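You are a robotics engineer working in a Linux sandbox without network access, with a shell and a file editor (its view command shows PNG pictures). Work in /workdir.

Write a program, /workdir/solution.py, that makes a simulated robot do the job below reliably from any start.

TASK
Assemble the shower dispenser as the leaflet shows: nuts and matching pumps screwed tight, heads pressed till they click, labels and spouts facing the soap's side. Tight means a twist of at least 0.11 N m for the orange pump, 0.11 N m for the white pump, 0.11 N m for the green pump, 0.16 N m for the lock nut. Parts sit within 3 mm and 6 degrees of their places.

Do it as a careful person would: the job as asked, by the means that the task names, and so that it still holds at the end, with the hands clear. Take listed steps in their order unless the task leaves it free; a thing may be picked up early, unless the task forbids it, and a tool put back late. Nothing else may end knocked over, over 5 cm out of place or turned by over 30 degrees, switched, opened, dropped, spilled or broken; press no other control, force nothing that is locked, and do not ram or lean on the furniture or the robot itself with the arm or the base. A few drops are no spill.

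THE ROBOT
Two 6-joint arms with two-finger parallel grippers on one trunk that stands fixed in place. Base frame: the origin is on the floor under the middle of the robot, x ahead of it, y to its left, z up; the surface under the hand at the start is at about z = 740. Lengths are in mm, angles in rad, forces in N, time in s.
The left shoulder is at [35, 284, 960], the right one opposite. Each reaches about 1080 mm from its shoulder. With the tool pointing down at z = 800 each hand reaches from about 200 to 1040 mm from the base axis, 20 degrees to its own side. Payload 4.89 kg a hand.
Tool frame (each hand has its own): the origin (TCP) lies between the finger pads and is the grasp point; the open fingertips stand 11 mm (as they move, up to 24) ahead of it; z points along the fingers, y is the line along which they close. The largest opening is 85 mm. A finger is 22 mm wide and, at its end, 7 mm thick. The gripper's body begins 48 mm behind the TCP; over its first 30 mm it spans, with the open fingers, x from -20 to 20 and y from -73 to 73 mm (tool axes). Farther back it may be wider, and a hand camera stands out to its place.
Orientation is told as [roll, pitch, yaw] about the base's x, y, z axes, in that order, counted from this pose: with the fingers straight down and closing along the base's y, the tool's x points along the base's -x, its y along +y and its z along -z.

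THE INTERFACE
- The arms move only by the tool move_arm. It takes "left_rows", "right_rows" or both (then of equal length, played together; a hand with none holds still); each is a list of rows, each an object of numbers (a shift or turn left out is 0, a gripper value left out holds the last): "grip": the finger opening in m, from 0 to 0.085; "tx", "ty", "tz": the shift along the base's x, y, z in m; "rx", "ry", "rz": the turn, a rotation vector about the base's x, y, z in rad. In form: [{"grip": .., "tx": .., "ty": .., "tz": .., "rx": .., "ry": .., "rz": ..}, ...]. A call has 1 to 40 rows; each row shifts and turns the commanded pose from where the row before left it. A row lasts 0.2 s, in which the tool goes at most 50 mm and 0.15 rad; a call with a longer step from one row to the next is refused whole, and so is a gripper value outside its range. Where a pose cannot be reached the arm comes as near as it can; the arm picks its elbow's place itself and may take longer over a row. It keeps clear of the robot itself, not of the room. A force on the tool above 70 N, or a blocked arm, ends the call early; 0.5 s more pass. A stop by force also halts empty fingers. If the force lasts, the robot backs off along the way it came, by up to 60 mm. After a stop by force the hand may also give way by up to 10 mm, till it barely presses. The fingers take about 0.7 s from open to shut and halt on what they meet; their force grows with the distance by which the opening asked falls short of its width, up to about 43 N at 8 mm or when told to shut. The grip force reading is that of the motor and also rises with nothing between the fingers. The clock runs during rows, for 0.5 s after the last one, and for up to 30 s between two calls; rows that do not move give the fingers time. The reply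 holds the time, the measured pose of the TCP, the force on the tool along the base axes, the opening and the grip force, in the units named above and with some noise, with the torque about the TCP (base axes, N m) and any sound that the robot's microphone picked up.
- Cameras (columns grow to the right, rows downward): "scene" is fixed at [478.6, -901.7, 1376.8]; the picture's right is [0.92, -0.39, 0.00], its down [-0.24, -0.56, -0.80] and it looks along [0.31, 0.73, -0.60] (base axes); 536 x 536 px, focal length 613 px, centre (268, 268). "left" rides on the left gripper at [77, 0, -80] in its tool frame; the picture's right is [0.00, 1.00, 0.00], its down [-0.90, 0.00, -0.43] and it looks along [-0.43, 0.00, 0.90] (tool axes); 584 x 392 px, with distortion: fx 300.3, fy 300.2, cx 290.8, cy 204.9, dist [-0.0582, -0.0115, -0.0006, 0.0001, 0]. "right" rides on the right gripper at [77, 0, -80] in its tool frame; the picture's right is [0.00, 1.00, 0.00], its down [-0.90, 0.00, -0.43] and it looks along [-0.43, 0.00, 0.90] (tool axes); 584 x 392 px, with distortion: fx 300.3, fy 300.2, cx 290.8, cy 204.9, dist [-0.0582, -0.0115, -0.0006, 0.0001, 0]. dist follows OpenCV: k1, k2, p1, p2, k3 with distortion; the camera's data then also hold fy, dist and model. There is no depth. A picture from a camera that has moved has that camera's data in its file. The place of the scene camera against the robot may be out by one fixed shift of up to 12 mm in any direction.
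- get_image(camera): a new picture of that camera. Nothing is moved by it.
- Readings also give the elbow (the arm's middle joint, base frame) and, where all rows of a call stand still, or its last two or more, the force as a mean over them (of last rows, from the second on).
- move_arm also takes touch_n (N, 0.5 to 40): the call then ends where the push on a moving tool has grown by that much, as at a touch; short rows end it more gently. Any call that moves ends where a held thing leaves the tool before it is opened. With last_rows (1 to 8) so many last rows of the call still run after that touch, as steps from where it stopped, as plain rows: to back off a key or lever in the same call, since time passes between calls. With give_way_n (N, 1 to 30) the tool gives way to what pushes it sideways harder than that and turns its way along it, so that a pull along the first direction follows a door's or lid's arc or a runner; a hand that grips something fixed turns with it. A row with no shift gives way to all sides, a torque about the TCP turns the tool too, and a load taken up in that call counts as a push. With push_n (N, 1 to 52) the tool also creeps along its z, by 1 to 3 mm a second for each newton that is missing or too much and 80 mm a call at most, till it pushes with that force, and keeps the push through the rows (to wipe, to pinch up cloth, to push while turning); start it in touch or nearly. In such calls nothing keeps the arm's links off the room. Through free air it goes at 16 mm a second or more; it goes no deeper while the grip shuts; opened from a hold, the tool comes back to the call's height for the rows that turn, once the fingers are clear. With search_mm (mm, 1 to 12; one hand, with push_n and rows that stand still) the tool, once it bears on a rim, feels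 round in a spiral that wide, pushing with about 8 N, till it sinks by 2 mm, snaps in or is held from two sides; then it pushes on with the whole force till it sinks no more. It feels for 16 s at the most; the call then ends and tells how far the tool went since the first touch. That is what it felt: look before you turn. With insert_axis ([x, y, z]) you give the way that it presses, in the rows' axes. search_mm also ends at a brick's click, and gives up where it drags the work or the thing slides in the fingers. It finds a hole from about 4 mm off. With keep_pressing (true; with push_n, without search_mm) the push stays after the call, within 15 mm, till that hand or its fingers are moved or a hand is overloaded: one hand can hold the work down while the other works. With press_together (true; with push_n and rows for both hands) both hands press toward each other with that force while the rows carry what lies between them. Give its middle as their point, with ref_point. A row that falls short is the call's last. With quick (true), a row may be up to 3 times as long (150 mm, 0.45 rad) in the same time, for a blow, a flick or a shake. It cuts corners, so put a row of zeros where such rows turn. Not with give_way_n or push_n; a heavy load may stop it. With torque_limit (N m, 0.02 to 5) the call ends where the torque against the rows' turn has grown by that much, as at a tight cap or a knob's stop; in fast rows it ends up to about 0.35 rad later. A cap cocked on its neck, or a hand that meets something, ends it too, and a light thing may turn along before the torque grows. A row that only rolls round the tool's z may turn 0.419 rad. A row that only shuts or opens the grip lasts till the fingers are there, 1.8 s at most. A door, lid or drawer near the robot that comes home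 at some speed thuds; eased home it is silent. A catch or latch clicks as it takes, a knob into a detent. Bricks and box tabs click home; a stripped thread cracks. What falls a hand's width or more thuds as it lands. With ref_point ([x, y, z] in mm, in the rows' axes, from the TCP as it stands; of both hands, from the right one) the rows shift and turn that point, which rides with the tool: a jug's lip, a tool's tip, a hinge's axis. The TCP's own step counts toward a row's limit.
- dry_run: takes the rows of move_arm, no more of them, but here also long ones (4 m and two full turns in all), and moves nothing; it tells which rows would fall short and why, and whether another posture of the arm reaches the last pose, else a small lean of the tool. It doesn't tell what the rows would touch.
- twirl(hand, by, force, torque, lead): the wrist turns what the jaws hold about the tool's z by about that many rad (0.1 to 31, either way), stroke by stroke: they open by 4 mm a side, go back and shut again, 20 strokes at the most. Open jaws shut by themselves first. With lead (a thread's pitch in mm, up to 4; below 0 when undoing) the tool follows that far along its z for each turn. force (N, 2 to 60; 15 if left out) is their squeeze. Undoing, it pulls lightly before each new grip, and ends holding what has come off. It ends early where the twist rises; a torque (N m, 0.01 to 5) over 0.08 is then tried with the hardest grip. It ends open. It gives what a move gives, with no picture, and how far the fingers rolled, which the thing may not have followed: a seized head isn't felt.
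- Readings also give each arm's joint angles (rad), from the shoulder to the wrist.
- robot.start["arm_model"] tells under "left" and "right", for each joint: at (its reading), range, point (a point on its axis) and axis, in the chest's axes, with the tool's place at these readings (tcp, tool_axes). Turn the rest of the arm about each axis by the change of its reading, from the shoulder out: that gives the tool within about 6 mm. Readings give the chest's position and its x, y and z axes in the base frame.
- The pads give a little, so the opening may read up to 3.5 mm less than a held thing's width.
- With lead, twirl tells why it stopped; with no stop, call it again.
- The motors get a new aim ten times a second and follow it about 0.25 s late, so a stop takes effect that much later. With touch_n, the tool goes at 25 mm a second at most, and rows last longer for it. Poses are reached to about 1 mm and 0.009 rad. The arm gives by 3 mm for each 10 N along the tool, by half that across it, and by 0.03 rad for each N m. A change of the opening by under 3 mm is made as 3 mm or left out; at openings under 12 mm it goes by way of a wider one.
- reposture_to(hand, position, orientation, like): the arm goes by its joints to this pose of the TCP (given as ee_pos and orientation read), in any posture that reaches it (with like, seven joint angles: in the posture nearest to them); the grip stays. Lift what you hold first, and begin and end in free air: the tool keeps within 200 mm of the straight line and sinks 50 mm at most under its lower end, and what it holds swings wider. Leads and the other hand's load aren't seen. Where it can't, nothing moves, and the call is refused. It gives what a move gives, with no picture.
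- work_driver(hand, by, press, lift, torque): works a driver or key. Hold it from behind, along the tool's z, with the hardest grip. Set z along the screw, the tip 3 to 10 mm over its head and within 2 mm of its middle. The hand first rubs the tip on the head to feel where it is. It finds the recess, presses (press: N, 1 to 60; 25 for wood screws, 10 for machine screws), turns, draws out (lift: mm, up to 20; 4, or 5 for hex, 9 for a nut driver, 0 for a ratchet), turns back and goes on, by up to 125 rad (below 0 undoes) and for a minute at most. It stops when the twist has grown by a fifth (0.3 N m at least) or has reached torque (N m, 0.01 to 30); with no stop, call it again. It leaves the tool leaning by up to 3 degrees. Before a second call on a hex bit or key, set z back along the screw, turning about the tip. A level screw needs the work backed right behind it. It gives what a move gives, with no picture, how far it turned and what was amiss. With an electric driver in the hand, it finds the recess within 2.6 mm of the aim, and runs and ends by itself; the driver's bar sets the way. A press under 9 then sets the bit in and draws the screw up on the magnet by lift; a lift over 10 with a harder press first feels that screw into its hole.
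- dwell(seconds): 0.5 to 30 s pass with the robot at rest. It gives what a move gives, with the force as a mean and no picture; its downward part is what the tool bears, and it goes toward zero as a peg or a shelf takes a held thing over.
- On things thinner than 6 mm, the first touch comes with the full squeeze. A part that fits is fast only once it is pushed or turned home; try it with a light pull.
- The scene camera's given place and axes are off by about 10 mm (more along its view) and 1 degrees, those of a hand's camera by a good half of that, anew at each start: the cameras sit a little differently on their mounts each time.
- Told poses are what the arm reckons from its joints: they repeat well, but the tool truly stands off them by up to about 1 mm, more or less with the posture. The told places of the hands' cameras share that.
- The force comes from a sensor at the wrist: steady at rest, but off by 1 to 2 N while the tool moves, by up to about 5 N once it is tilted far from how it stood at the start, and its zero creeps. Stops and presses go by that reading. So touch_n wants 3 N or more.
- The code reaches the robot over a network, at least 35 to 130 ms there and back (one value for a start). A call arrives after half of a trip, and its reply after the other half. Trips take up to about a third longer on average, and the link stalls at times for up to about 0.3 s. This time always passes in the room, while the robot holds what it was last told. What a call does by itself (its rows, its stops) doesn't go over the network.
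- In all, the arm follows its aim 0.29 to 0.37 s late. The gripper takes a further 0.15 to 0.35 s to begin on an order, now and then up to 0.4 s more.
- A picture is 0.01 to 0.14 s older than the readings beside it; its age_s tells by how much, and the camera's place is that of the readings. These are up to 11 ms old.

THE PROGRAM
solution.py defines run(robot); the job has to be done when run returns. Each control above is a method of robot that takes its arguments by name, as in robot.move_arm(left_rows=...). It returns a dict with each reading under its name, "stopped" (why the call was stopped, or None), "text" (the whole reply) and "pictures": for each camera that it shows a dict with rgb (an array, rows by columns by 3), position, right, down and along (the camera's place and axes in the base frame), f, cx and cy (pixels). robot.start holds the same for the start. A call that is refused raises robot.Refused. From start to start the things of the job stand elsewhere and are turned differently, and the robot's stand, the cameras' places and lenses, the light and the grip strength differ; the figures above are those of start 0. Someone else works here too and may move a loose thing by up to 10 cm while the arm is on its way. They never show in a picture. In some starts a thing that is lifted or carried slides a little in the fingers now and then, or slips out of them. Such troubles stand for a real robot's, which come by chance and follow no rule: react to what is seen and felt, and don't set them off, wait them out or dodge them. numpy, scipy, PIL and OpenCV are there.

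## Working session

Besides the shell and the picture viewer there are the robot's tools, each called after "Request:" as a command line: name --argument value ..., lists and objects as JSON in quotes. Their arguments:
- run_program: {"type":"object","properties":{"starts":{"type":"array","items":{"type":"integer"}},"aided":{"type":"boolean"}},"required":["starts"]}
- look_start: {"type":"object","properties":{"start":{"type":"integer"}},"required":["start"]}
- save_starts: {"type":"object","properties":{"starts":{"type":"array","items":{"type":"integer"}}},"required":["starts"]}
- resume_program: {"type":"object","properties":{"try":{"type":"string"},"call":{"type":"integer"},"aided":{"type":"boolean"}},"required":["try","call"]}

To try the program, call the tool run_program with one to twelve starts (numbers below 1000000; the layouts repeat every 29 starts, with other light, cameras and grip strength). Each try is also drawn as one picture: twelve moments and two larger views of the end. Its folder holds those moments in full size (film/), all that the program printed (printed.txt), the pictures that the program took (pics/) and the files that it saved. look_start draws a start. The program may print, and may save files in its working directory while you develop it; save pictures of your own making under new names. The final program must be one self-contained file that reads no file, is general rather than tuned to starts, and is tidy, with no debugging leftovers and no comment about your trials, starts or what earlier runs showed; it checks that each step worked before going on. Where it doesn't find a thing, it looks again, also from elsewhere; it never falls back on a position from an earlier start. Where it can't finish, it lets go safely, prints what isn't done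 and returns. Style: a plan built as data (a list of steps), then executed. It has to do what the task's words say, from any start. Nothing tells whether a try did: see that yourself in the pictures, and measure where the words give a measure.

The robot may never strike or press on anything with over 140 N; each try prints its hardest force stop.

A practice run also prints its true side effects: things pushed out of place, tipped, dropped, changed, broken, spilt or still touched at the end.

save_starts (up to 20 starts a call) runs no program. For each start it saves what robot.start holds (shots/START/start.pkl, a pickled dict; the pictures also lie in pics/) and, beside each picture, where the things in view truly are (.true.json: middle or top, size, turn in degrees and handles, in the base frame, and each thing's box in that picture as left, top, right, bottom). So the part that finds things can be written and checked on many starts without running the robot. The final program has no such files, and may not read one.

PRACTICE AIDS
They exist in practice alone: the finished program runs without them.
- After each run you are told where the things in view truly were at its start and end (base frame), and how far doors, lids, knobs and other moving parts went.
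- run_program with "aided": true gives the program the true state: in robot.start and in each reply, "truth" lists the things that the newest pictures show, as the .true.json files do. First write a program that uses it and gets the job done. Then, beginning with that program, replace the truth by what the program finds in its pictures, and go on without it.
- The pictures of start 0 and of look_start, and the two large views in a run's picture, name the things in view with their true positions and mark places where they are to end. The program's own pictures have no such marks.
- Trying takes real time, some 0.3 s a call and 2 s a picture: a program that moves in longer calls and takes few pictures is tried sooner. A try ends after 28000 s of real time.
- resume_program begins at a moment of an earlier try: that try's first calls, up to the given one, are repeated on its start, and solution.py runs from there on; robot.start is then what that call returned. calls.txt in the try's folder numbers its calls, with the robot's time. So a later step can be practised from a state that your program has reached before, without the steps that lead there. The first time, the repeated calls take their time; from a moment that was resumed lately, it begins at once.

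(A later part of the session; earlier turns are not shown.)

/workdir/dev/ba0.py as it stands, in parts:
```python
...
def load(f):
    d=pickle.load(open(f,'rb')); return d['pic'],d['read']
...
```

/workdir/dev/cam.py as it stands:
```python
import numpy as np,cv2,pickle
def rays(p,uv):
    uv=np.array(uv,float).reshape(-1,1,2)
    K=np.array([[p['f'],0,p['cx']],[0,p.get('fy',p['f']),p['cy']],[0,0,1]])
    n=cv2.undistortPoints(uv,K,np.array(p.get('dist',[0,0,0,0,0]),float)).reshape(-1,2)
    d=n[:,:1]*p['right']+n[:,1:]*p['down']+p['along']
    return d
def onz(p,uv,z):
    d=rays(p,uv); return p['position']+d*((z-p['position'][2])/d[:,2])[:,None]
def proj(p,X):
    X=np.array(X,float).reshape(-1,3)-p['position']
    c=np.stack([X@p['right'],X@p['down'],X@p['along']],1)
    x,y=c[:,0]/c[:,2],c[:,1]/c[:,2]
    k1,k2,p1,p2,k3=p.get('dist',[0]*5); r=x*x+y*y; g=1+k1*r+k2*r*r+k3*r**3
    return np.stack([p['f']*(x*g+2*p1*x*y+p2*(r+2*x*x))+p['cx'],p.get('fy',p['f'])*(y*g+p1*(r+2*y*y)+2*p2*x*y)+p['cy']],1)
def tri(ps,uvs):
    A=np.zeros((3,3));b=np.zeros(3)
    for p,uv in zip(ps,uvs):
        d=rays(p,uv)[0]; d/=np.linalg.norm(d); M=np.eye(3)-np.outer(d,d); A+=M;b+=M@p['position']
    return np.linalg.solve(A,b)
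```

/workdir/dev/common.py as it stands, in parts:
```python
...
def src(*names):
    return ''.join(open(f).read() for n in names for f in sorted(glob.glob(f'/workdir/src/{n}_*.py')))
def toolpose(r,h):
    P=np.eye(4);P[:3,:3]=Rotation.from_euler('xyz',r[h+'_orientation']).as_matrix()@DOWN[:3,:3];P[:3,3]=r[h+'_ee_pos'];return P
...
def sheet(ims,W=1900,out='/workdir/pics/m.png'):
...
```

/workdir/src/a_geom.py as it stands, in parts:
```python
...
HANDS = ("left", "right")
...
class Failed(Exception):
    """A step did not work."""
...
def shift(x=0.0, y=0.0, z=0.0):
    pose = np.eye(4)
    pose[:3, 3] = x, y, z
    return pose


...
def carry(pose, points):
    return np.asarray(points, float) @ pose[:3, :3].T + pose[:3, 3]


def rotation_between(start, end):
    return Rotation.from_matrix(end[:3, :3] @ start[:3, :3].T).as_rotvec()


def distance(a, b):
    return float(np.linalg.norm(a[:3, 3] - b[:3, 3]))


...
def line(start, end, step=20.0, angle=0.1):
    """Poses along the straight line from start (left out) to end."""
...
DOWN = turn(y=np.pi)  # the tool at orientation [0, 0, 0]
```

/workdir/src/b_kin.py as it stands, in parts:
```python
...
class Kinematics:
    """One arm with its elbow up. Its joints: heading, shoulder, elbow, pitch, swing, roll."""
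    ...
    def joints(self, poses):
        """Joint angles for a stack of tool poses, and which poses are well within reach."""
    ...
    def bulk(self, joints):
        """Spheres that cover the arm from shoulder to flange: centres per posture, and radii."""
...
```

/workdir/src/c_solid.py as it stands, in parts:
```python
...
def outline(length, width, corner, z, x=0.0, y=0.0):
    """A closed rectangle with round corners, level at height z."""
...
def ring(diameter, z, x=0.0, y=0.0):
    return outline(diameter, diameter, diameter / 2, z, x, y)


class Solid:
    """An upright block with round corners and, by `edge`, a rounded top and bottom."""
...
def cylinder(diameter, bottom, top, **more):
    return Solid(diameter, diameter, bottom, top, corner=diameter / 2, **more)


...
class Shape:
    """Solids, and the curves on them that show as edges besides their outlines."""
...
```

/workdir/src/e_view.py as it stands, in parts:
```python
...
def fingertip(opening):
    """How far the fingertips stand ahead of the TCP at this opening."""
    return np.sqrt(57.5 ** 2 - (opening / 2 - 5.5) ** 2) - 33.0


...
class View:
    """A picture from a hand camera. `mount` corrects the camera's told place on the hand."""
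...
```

```bash
cd /workdir; cat > src/d_parts.py <<'E'


# The rack's frame: x along the pockets, the tray toward -y, the origin on the table under the middle pocket.
PITCH, POST, FLOOR, TRAY = 72.0, 126.0, 6.0, -68.5
SHOULDER, BOTTLE_TOP, STUD_TOP, BAR_THICKNESS = 100.0, 126.0, 125.0, 5.0
COLLAR, TUBE_END, STEM_TOP = 14.3, -69.0, 28.0


def rack_shape():
    solids = [Solid(280, 64, 0, FLOOR, colour="steel", traced=False),
              Solid(100, 69, 0, FLOOR, y=-66.5, colour="steel", traced=False),
              Solid(280, 2.5, FLOOR, 67, y=33, traced=False)]
    rim = [(-140, 32), (-140, -32), (-50, -32), (-50, -101), (50, -101), (50, -32), (140, -32), (140, 32)]
    curves = [np.array([(x, y, FLOOR) for x, y in rim]), outline(280, 2.5, 0, 67, y=33), outline(200, 56, 0, 20.5)]
    for side in (-1, 1):
        solids += [cylinder(12, FLOOR, FLOOR + SHOULDER, x=side * POST),
                   cylinder(5.5, FLOOR + SHOULDER, STUD_TOP, x=side * POST),
                   Solid(200, 2.5, FLOOR, 20.5, y=side * 26.75, traced=False),
                   Solid(2.5, 61, FLOOR, 11, x=side * 40, y=TRAY, traced=False)]
        lip = [(14, 28.2), (38.7, 28.2), (38.7, -28.2), (14, -28.2), (14, -30.7), (41.2, -30.7), (41.2, 30.7), (14, 30.7)]
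        curves += [np.array([(side * 140, 32, FLOOR), (side * 140, 32, 67)]), outline(16, 51, 0, 20.5, side * PITCH / 2),
                   np.array([(side * x, TRAY + y, 11) for x, y in lip + lip[:1]])]
    for x in (-PITCH, 0, PITCH):
        curves.append(outline(51, 51, 0, 20.5, x))
        solids += [Solid(2.5, 51, FLOOR, 20.5, x=x + side * 26.75, traced=False) for side in (-1, 1)]
    return Shape(solids, curves)


def bottle_shape(colour):
    """The label is on the face toward -y."""
    return Shape([Solid(47.4, 47.4, 0, SHOULDER, corner=3, edge=3, colour=colour),
                  cylinder(22, SHOULDER, BOTTLE_TOP, colour=colour)], [ring(16.5, BOTTLE_TOP)])


def pump_shape(colour):
    """The origin is the middle of the collar, the stem points along z."""
    return Shape([cylinder(2 * COLLAR, -10.5, 10.5, edge=1, colour=colour), cylinder(13.3, 10.5, 19, colour=colour),
                  cylinder(7.3, 19, STEM_TOP, edge=1, colour=colour), cylinder(10, -25.3, -10.5, colour="white"),
                  cylinder(5, TUBE_END, -25.3, colour="white")])


RACK = rack_shape()
BAR = Shape([Solid(279.5, 39.6, 0, BAR_THICKNESS, corner=8, colour="black")],
            [ring(25.3, BAR_THICKNESS, x) for x in (-PITCH, 0, PITCH)]
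            + [ring(7.8, BAR_THICKNESS, x) for x in (-POST, POST)])
BAR_REST = Shape([Solid(85, 14, 0, 12)] + [Solid(11, 60, 0, 12, x=x) for x in (-37, 37)])
NUT = Shape([cylinder(23.5, 0, 14, colour="steel", traced=False)], [ring(22.8, 14), ring(6, 14)])
HEAD = Shape([cylinder(23.8, 11, 20.8, edge=1.5, colour="black"), cylinder(16.5, 0, 11, colour="black"),
              Solid(6.8, 21.6, 13.2, 20, corner=1, edge=1, y=-18.8, colour="black")])  # the spout points to -y
DISH = Shape([Solid(74.2, 53.6, 3, 16, corner=8, colour="teal"), Solid(70, 50, 0, 3, corner=6, traced=False)],
             [outline(69, 48.5, 5.5, 16)])
SOAP = Shape([Solid(60.8, 39.2, 0, 21.5, corner=5.8, edge=4, colour="pink")])
HOLDER = Shape([Solid(189.5, 46.5, 69, 74, corner=6), Solid(189.5, 69.5, 0, 6.5, corner=2)]
               + [Solid(7.5, 46.5, 6.5, 69, x=x) for x in (-90, 90)], [ring(14, 74, x) for x in (-60, 0, 60)])
E
cat > src/h_hand.py <<'E'


# ---------------------------------------------------------------- the hands

OPEN = 85.0


def gripper_spheres(opening):
    """Spheres (x, y, z, radius) in the tool frame that cover fingers, knuckles, body and camera."""
    inner, tip = opening / 2, fingertip(opening)
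    half = [(x * (0.85 if z < 5 else 1), inner + 3.5, tip - z, 3.6)
            for x in (-7.5, -2.5, 2.5, 7.5) for z in (3.6, 8.5, 15, 22, 29, 36)]
    half += [(0, inner + 7, tip - 14, 7), (0, inner + 8, tip - 24, 8), (0, inner + 10, tip - 34, 10),
             (0, inner + 14, tip - 46, 17), (0, 45 + inner / 4, -64, 23), (0, 26, -68, 23), (0, 44, -90, 25)]
    middle = [(0, 0, -69, 22), (0, 0, -105, 44), (0, 0, -135, 44), (88, 0, -90, 36), (70, 0, -122, 30)]
    return np.array(half + [(x, -y, z, r) for x, y, z, r in half] + middle)


class Link:
    """The robot, with the newest value of each of its readings."""

    def __init__(self, robot):
        self.robot, self.readings = robot, dict(robot.start)

    def call(self, control, **arguments):
        try:
            reply = getattr(self.robot, control)(**arguments)
        except self.robot.Refused as refusal:
            raise Failed(f"{control} was refused: {refusal}") from refusal
        self.readings.update(reply)
        return reply


class Hand:
    def __init__(self, link, name):
        self.link, self.name = link, name
        self.side = 1 if name == "left" else -1
        self.arm = Kinematics(link.readings["arm_model"][name], np.array(link.readings["chest position"]))
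        self.mount = np.eye(4)
        self.held = None  # the thing in the fingers
        self.hold = None  # its pose in the tool frame

    @property
    def pose(self):
        pose = shift(*self.link.readings[self.name + "_ee_pos"])
        angles = self.link.readings[self.name + "_orientation"]
        pose[:3, :3] = Rotation.from_euler("xyz", angles).as_matrix() @ DOWN[:3, :3]
        return pose

    @property
    def opening(self):
        return float(np.clip(self.link.readings[self.name + "_gripper_width"], 0, 86))

    @property
    def force(self):
        return np.array(self.link.readings[self.name + "_wrist_force"])

    def rows(self, rows, **options):
        """Plays these rows and returns the last reply, which tells if they were stopped."""
        for first in range(0, len(rows), 40):
            reply = self.link.call("move_arm", **{self.name + "_rows": rows[first:first + 40]}, **options)
            if reply["stopped"]:
                break
        return reply

    def follow(self, poses, grip=None, rest=0, **options):
        """Goes through these poses, a row each, and stays for `rest` rows."""
        rows, here = [], self.pose
        for pose in poses:
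            step = np.r_[(pose - here)[:3, 3] / 1000, rotation_between(here, pose)]
            rows.append(dict(zip(("tx", "ty", "tz", "rx", "ry", "rz"), step.tolist())))
            here = pose
        rows += [{"tz": 0.0}] * rest
        if grip is not None:
            rows[0] = {**rows[0], "grip": grip / 1000}
        return self.rows(rows, **options)

    def settle(self, goal):
        """Corrects the pose in free air till it reads as the goal."""
        for _ in range(3):
            if distance(self.pose, goal) < 0.25 and np.linalg.norm(rotation_between(self.pose, goal)) < 0.003:
                break
            self.follow(line(self.pose, goal, 10, 0.05), rest=1)

    def grip(self, opening):
        return self.rows([{"grip": min(opening, OPEN) / 1000}])

    def look(self):
        picture = self.link.call("get_image", camera=self.name)["pictures"][self.name]
        return View(picture, self.pose, self.opening, self.mount)
E
cat > dev/tsph.py <<'E'
exec(open('/workdir/dev/common.py').read());exec(src('a','b','c','d','e','f','h'))
import cam
ims=[]
for s,h in((0,'right'),(4,'left'),(2,'right'),(11,'left')):
    d=pickle.load(open(f'/workdir/shots/{s}/start.pkl','rb'));p=d['pictures']['scene']
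    im=cv2.resize(np.clip((p['rgb'][:,:,::-1]/255.)**0.6*255,0,255).astype(np.uint8),None,fx=2,fy=2,interpolation=cv2.INTER_CUBIC)
    for hh in HANDS:
        K=Kinematics(d['arm_model'][hh],np.array(d['chest position']));P=toolpose(d,hh);S=gripper_spheres(85);c,r=K.bulk(K.joints(P)[0])
        C=np.vstack([carry(P,S[:,:3]),c[0]]);R=np.r_[S[:,3],r]
        uv=cam.proj(p,C);z=(C-p['position'])@p['along']
        m=np.zeros(im.shape[:2],np.uint8)
        for u,rr,zz in zip(uv,R,z):
            if zz>50: cv2.circle(m,tuple((u*2).astype(int)),int(rr*p['f']/zz*2),1,-1)
        cv2.drawContours(im,cv2.findContours(m,cv2.RETR_LIST,cv2.CHAIN_APPROX_NONE)[0],-1,(255,0,255),1)
        if hh==h: u=(cam.proj(p,P[:3,3]+(0,0,110))[0]*2).astype(int)
    a=np.maximum(u-(230,280),0);ims.append(im[a[1]:a[1]+560,a[0]:a[0]+460])
sheet([i for i in ims if i.size])
E
cd dev; python3 tsph.py
```

```text
Traceback (most recent call last):
  File "/workdir/dev/tsph.py", line 16, in <module>
    a=np.maximum(u-(230,280),0);ims.append(im[a[1]:a[1]+560,a[0]:a[0]+460])
                                           ~~^^^^^^^^^^^^^^^^^^^^^^^^^^^^^
TypeError: slice indices must be integers or None or have an __index__ method
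```

View /workdir/pics/m.png

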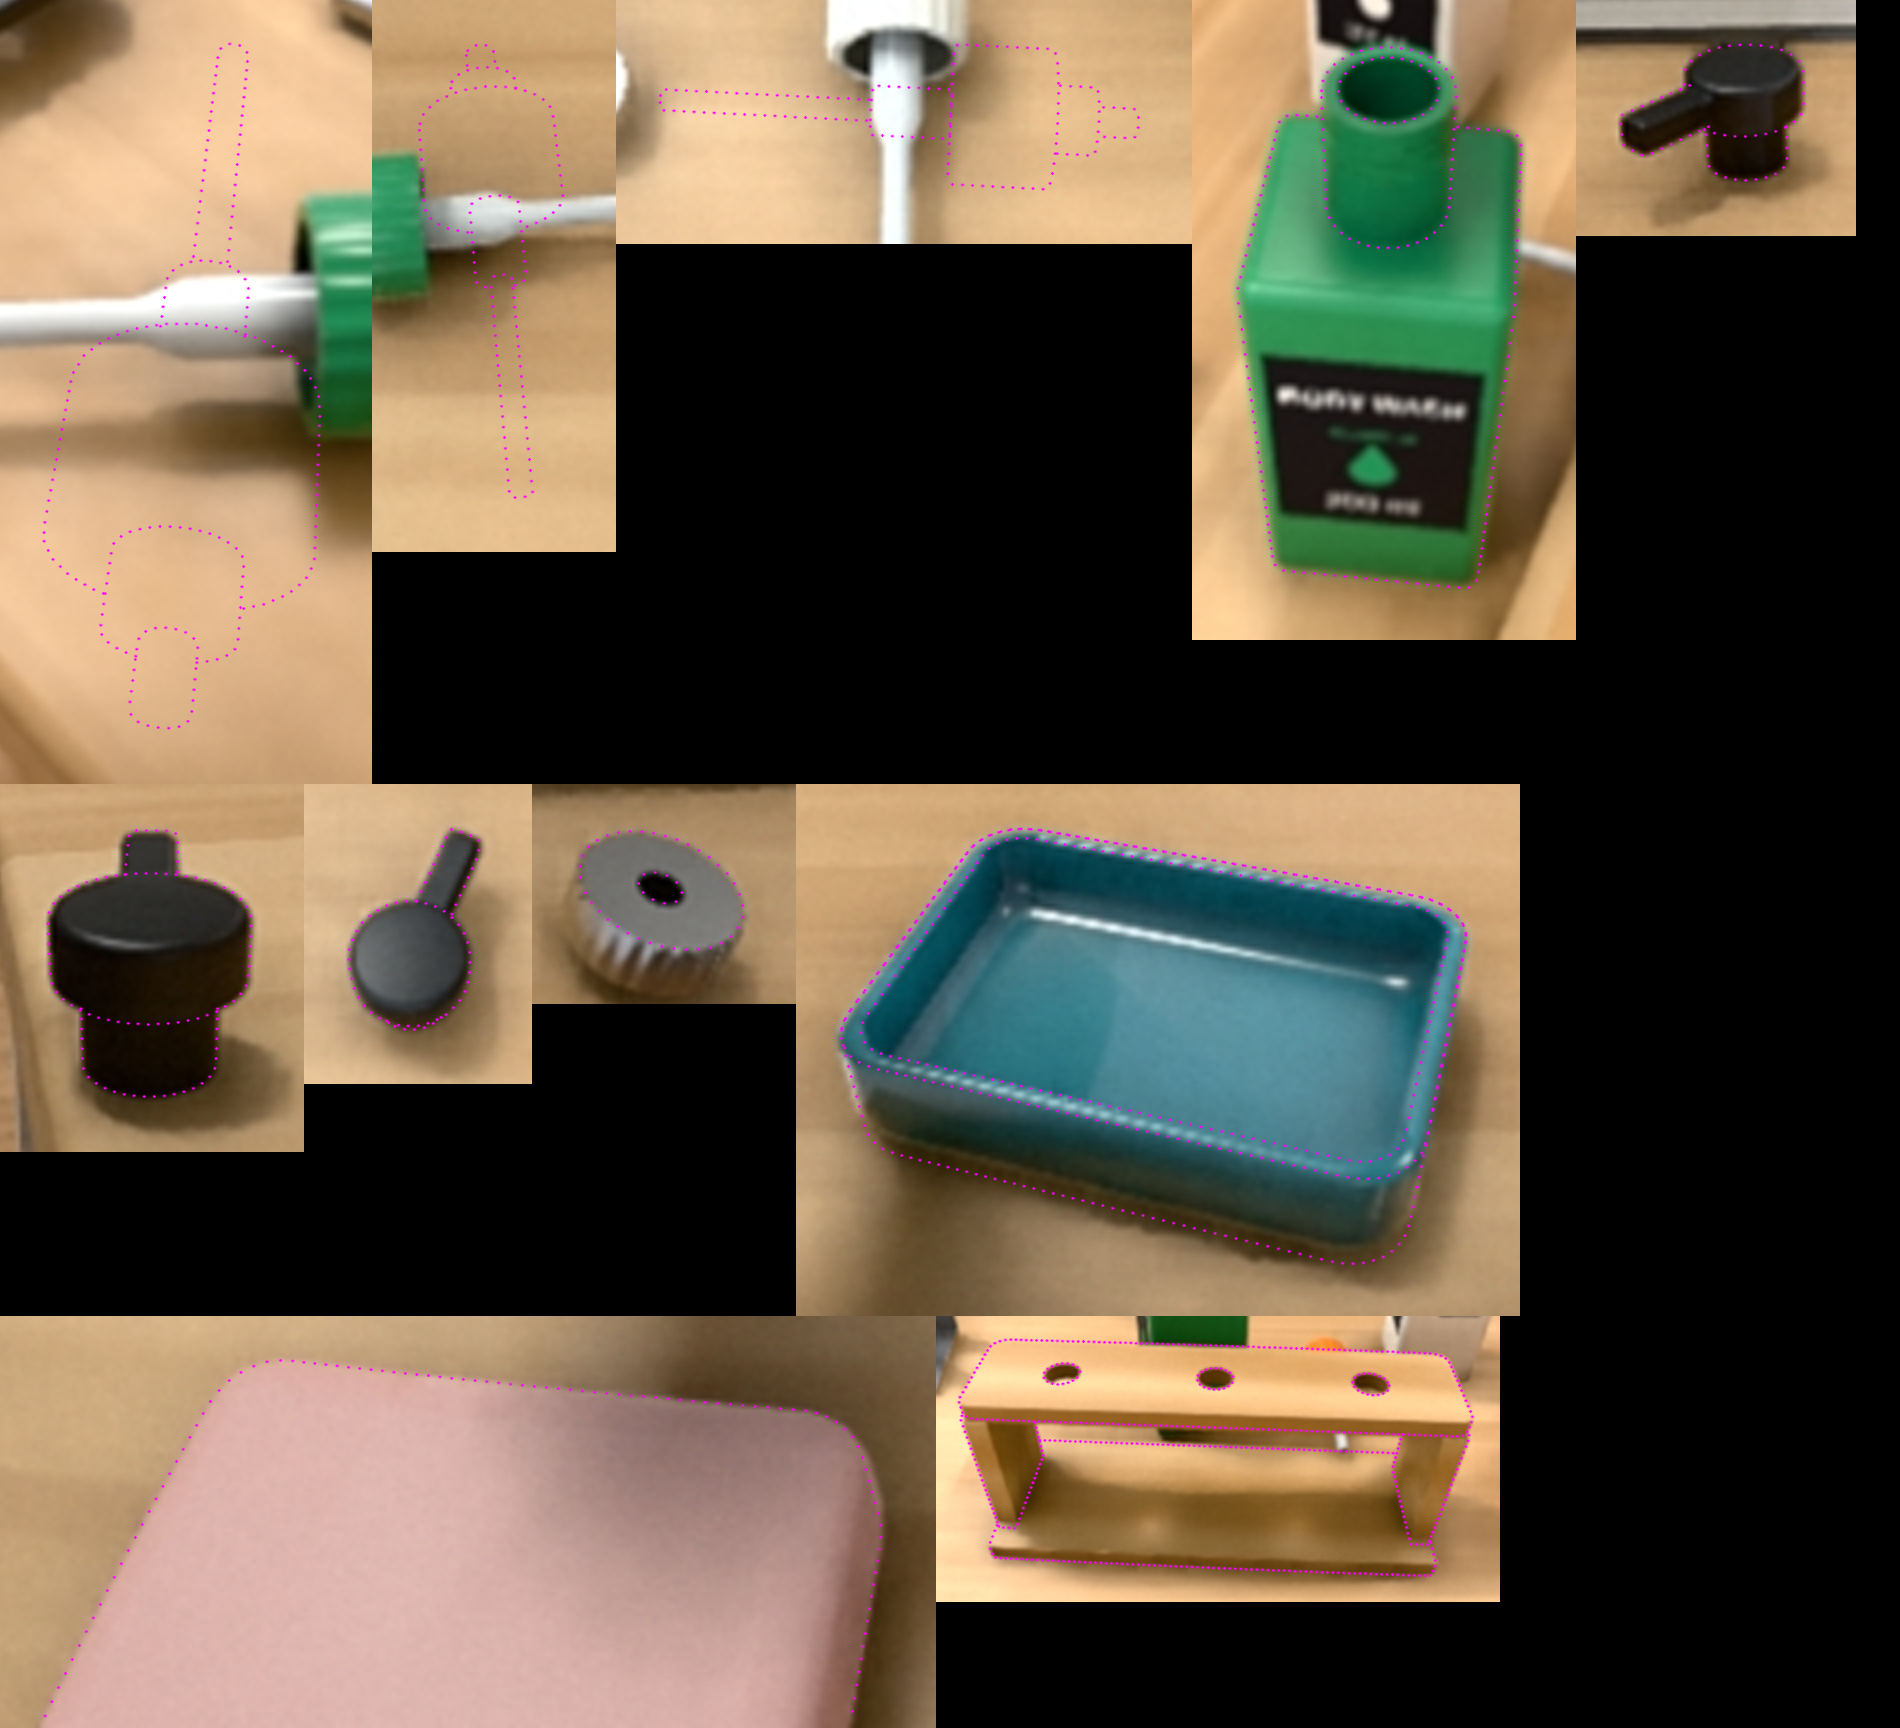

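```bash
cd /workdir; ls; wc -l src/*.py dev/*.py; cat src/a_geom.py src/b_kin.py
```

```text
dev
pics
runs
shots
solution.py
src
start0
tab.py
   83 src/a_geom.py
   83 src/b_kin.py
   65 src/c_solid.py
   54 src/d_parts.py
  173 src/e_view.py
   79 src/f_calib.py
   90 src/h_hand.py
   61 dev/ba0.py
   64 dev/ba1.py
   38 dev/base0.py
   20 dev/cam.py
   25 dev/common.py
   24 dev/fing.py
   18 dev/fing2.py
   64 dev/gather.py
   43 dev/meas.py
   19 dev/mont.py
    8 dev/tcal.py
    9 dev/tkin.py
   17 dev/tsph.py
   89 dev/tune.py
 1126 total
"""Assembles the shower dispenser of the leaflet with two arms and their hand cameras.

Lengths are in mm, angles in rad, forces in N. A pose is a 4 x 4 matrix in the base frame.
"""
import itertools
from dataclasses import dataclass, field

import cv2
import numpy as np
from scipy import ndimage
from scipy.optimize import least_squares
from scipy.spatial import ConvexHull
from scipy.spatial.transform import Rotation

HANDS = ("left", "right")
TABLE = 740.0
UP = np.array([0.0, 0.0, 1.0])


class Failed(Exception):
    """A step did not work."""


# ---------------------------------------------------------------- poses

def shift(x=0.0, y=0.0, z=0.0):
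    pose = np.eye(4)
    pose[:3, 3] = x, y, z
    return pose


def turn(x=0.0, y=0.0, z=0.0):
    """The pose that turns by the rotation vector (x, y, z)."""
    pose = np.eye(4)
    pose[:3, :3] = cv2.Rodrigues(np.array([x, y, z], float))[0]
    return pose


def inverse(pose):
    result = np.eye(4)
    result[:3, :3] = pose[:3, :3].T
    result[:3, 3] = -pose[:3, :3].T @ pose[:3, 3]
    return result


def carry(pose, points):
    return np.asarray(points, float) @ pose[:3, :3].T + pose[:3, 3]


def rotation_between(start, end):
    return Rotation.from_matrix(end[:3, :3] @ start[:3, :3].T).as_rotvec()


def distance(a, b):
    return float(np.linalg.norm(a[:3, 3] - b[:3, 3]))


def yaw_of(pose):
    return float(np.arctan2(pose[1, 0], pose[0, 0]))


def wrap(angle):
    return (angle + np.pi) % (2 * np.pi) - np.pi


def unit(vectors):
    vectors = np.asarray(vectors, float)
    return vectors / np.maximum(np.linalg.norm(vectors, axis=-1, keepdims=True), 1e-9)


def line(start, end, step=20.0, angle=0.1):
    """Poses along the straight line from start (left out) to end."""
    move, spin = end[:3, 3] - start[:3, 3], rotation_between(start, end)
    count = max(1, int(np.ceil(max(np.linalg.norm(move) / step, np.linalg.norm(spin) / angle))))
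    poses = []
    for share in np.arange(1, count + 1) / count:
        pose = turn(*spin * share) @ start
        pose[:3, 3] = start[:3, 3] + move * share
        poses.append(pose)
    return poses


DOWN = turn(y=np.pi)  # the tool at orientation [0, 0, 0]


# ---------------------------------------------------------------- the arms' kinematics

class Kinematics:
    """One arm with its elbow up. Its joints: heading, shoulder, elbow, pitch, swing, roll."""

    def __init__(self, model, chest):
        points = np.array(model["point"]) + chest
        lateral = unit(model["axis"][1])
        self.base = points[0]
        self.offset = (points[5] - points[0]) @ lateral
        self.upper_offset = (points[1] - points[0]) @ lateral
        self.fore_offset = (points[3] - points[0]) @ lateral
        self.upper = np.linalg.norm(np.cross(points[3] - points[1], lateral))
        self.fore = np.linalg.norm(np.cross(points[4] - points[3], lateral))
        wrist = np.array(model["axis"][5])
        self.link = abs((points[6] - points[5]) @ wrist)
        self.hand = np.linalg.norm(np.cross(np.array(model["tcp"]) + chest - points[5], wrist))
        self.roll_limit = model["range"][6][1] - 0.08

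    def joints(self, poses):
        """Joint angles for a stack of tool poses, and which poses are well within reach."""
        poses = np.asarray(poses).reshape(-1, 4, 4)
        along = poses[:, :3, 2]
        wrist = poses[:, :3, 3] - self.hand * along - self.base
        radius = np.sqrt(np.maximum(wrist[:, 0] ** 2 + wrist[:, 1] ** 2 - self.offset ** 2, 1.0))
        heading = np.arctan2(wrist[:, 1], wrist[:, 0]) - np.arctan2(self.offset, radius)
        forward, lateral = self._plane(heading)
        link = unit(np.cross(along, lateral))
        pitch = np.arctan2(link[:, 2], (link * forward).sum(1))
        swing = np.arcsin(np.clip((along * lateral).sum(1), -1, 1))
        out, up = radius - self.link * np.cos(pitch), wrist[:, 2] - self.link * np.sin(pitch)
        cosine = (out ** 2 + up ** 2 - self.upper ** 2 - self.fore ** 2) / (2 * self.upper * self.fore)
        elbow = np.arccos(np.clip(cosine, -1, 1))
        shoulder = np.arctan2(out, up) - np.arctan2(self.fore * np.sin(elbow),
                                                    self.upper + self.fore * np.cos(elbow))
        roll = np.arctan2((poses[:, :3, 1] * link).sum(1), -(poses[:, :3, 0] * link).sum(1))
        fine = ((elbow > 0.22) & (elbow < 2.65) & (abs(swing) < 1.15) & (abs(roll) < self.roll_limit)
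                & (pitch > -1.0) & (pitch < 1.5))
        return np.stack([heading, shoulder, elbow, pitch, swing, roll], 1), fine

    def poses(self, joints):
        return self._chain(joints)[0]

    def bulk(self, joints):
        """Spheres that cover the arm from shoulder to flange: centres per posture, and radii."""
        _, ends = self._chain(joints)
        centres, radii = [], []
        for start, end, radius, count in ends:
            for share in np.linspace(0, 1, count):
                centres.append(start + (end - start) * share)
                radii.append(radius)
        return np.stack(centres, 1), np.array(radii)

    @staticmethod
    def _plane(heading):
        cos, sin, zero = np.cos(heading), np.sin(heading), np.zeros_like(heading)
        return np.stack([cos, sin, zero], 1), np.stack([-sin, cos, zero], 1)

    def _chain(self, joints):
        heading, shoulder, elbow, pitch, swing, roll = np.asarray(joints).reshape(-1, 6).T
        forward, lateral = self._plane(heading)

        def sloped(angle):
            return forward * np.sin(angle)[:, None] + UP * np.cos(angle)[:, None]

        knee = self.base + self.upper * sloped(shoulder)
        tip = knee + self.fore * sloped(shoulder + elbow)
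        link = sloped(np.pi / 2 - pitch)
        wrist = tip + self.offset * lateral + self.link * link
        along = np.cross(lateral, link) * np.cos(swing)[:, None] + lateral * np.sin(swing)[:, None]
        side = np.cross(link, along)
        poses = np.tile(np.eye(4), (len(heading), 1, 1))
        poses[:, :3, 1] = side * np.cos(roll)[:, None] + link * np.sin(roll)[:, None]
        poses[:, :3, 2] = along
        poses[:, :3, 0] = np.cross(poses[:, :3, 1], along)
        poses[:, :3, 3] = wrist + self.hand * along
        inward = np.sign(self.offset) * lateral
        upper, fore, outer = (lateral * o for o in (self.upper_offset, self.fore_offset, self.offset))
        return poses, [(self.base + upper, knee + upper, 62, 7), (knee + fore, tip + fore, 48, 8),
                       (tip + fore - 25 * inward, tip + outer, 46, 4),
                       (tip + outer - 25 * link, wrist, 46, 4), (wrist - 25 * along, wrist + 100 * along, 45, 5)]
```

```bash
cd /workdir; cat src/c_solid.py src/d_parts.py
```

```text
# ---------------------------------------------------------------- shapes

def outline(length, width, corner, z, x=0.0, y=0.0):
    """A closed rectangle with round corners, level at height z."""
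    points = []
    for quarter, (sx, sy) in enumerate(((1, 1), (-1, 1), (-1, -1), (1, -1))):
        for angle in (quarter + np.linspace(0, 1, 7 if corner else 1)) * np.pi / 2:
            points.append((x + sx * (length / 2 - corner) + corner * np.cos(angle),
                           y + sy * (width / 2 - corner) + corner * np.sin(angle), z))
    return np.array(points + points[:1])


def ring(diameter, z, x=0.0, y=0.0):
    return outline(diameter, diameter, diameter / 2, z, x, y)


class Solid:
    """An upright block with round corners and, by `edge`, a rounded top and bottom."""

    def __init__(self, length, width, bottom, top, corner=0.0, edge=0.0, x=0.0, y=0.0, colour=None, traced=True):
        self.middle = np.array([x, y, (bottom + top) / 2])
        self.half = np.array([length, width, top - bottom]) / 2
        self.corner, self.colour, self.traced = corner, colour, traced
        layers = []
        for angle in np.linspace(0, np.pi / 2, 4 if edge else 1):
            inset, rise = edge * (1 - np.cos(angle)), edge * (1 - np.sin(angle))
            for z in (bottom + rise, top - rise):
                layers.append(outline(length - 2 * inset, width - 2 * inset, max(corner - inset, 0), z, x, y))
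        self.points = np.unique(np.vstack(layers).round(4), axis=0)
        self.faces = np.unique(ConvexHull(self.points).equations.round(3), axis=0)

    def gap(self, points):
        """The signed distance of points, given in the solid's frame."""
        away = abs(points - self.middle) - self.half
        flat = away[..., :2] + self.corner
        side = np.linalg.norm(np.maximum(flat, 0), axis=-1) + np.minimum(flat.max(-1), 0) - self.corner
        both = np.stack([side, away[..., 2]], -1)
        return np.linalg.norm(np.maximum(both, 0), axis=-1) + np.minimum(both.max(-1), 0)

    def hides(self, eye, points):
        """Which points lie behind or inside this solid as seen from the eye."""
        rays = points - eye
        radius = np.linalg.norm(self.half)
        near = np.flatnonzero(np.linalg.norm(np.cross(unit(rays), self.middle - eye), axis=1) < radius)
        hidden = np.zeros(len(points), bool)
        if len(near):
            speed = rays[near] @ self.faces[:, :3].T
            speed[abs(speed) < 1e-9] = 1e-9
            time = -(self.faces[:, :3] @ eye + self.faces[:, 3] + 0.35) / speed
            enter = np.where(speed < 0, time, 0).max(1)
            hidden[near] = enter < np.where(speed > 0, time, 1).min(1).clip(max=1)
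        return hidden


def cylinder(diameter, bottom, top, **more):
    return Solid(diameter, diameter, bottom, top, corner=diameter / 2, **more)


@dataclass(eq=False)
class Shape:
    """Solids, and the curves on them that show as edges besides their outlines."""
    solids: list
    curves: list = field(default_factory=list)


# The rack's frame: x along the pockets, the tray toward -y, the origin on the table under the middle pocket.
PITCH, POST, FLOOR, TRAY = 72.0, 126.0, 6.0, -68.5
SHOULDER, BOTTLE_TOP, STUD_TOP, BAR_THICKNESS = 100.0, 126.0, 125.0, 5.0
COLLAR, TUBE_END, STEM_TOP = 14.3, -69.0, 28.0


def rack_shape():
    solids = [Solid(280, 64, 0, FLOOR, colour="steel", traced=False),
              Solid(100, 69, 0, FLOOR, y=-66.5, colour="steel", traced=False),
              Solid(280, 2.5, FLOOR, 67, y=33, traced=False)]
    rim = [(-140, 32), (-140, -32), (-50, -32), (-50, -101), (50, -101), (50, -32), (140, -32), (140, 32)]
    curves = [np.array([(x, y, FLOOR) for x, y in rim]), outline(280, 2.5, 0, 67, y=33), outline(200, 56, 0, 20.5)]
    for side in (-1, 1):
        solids += [cylinder(12, FLOOR, FLOOR + SHOULDER, x=side * POST),
                   cylinder(5.5, FLOOR + SHOULDER, STUD_TOP, x=side * POST),
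                   Solid(200, 2.5, FLOOR, 20.5, y=side * 26.75, traced=False),
                   Solid(2.5, 61, FLOOR, 11, x=side * 40, y=TRAY, traced=False)]
        lip = [(14, 28.2), (38.7, 28.2), (38.7, -28.2), (14, -28.2), (14, -30.7), (41.2, -30.7), (41.2, 30.7), (14, 30.7)]
        curves += [np.array([(side * 140, 32, FLOOR), (side * 140, 32, 67)]), outline(16, 51, 0, 20.5, side * PITCH / 2),
                   np.array([(side * x, TRAY + y, 11) for x, y in lip + lip[:1]])]
    for x in (-PITCH, 0, PITCH):
        curves.append(outline(51, 51, 0, 20.5, x))
        solids += [Solid(2.5, 51, FLOOR, 20.5, x=x + side * 26.75, traced=False) for side in (-1, 1)]
    return Shape(solids, curves)


def bottle_shape(colour):
    """The label is on the face toward -y."""
    return Shape([Solid(47.4, 47.4, 0, SHOULDER, corner=3, edge=3, colour=colour),
                  cylinder(22, SHOULDER, BOTTLE_TOP, colour=colour)], [ring(16.5, BOTTLE_TOP)])


def pump_shape(colour):
    """The origin is the middle of the collar, the stem points along z."""
    return Shape([cylinder(2 * COLLAR, -10.5, 10.5, edge=1, colour=colour), cylinder(13.3, 10.5, 19, colour=colour),
                  cylinder(7.3, 19, STEM_TOP, edge=1, colour=colour), cylinder(10, -25.3, -10.5, colour="white"),
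                  cylinder(5, TUBE_END, -25.3, colour="white")])


RACK = rack_shape()
BAR = Shape([Solid(279.5, 39.6, 0, BAR_THICKNESS, corner=8, colour="black")],
            [ring(25.3, BAR_THICKNESS, x) for x in (-PITCH, 0, PITCH)]
            + [ring(7.8, BAR_THICKNESS, x) for x in (-POST, POST)])
BAR_REST = Shape([Solid(85, 14, 0, 12)] + [Solid(11, 60, 0, 12, x=x) for x in (-37, 37)])
NUT = Shape([cylinder(23.5, 0, 14, colour="steel", traced=False)], [ring(22.8, 14), ring(6, 14)])
HEAD = Shape([cylinder(23.8, 11, 20.8, edge=1.5, colour="black"), cylinder(16.5, 0, 11, colour="black"),
              Solid(6.8, 21.6, 13.2, 20, corner=1, edge=1, y=-18.8, colour="black")])  # the spout points to -y
DISH = Shape([Solid(74.2, 53.6, 3, 16, corner=8, colour="teal"), Solid(70, 50, 0, 3, corner=6, traced=False)],
             [outline(69, 48.5, 5.5, 16)])
SOAP = Shape([Solid(60.8, 39.2, 0, 21.5, corner=5.8, edge=4, colour="pink")])
HOLDER = Shape([Solid(189.5, 46.5, 69, 74, corner=6), Solid(189.5, 69.5, 0, 6.5, corner=2)]
               + [Solid(7.5, 46.5, 6.5, 69, x=x) for x in (-90, 90)], [ring(14, 74, x) for x in (-60, 0, 60)])
```

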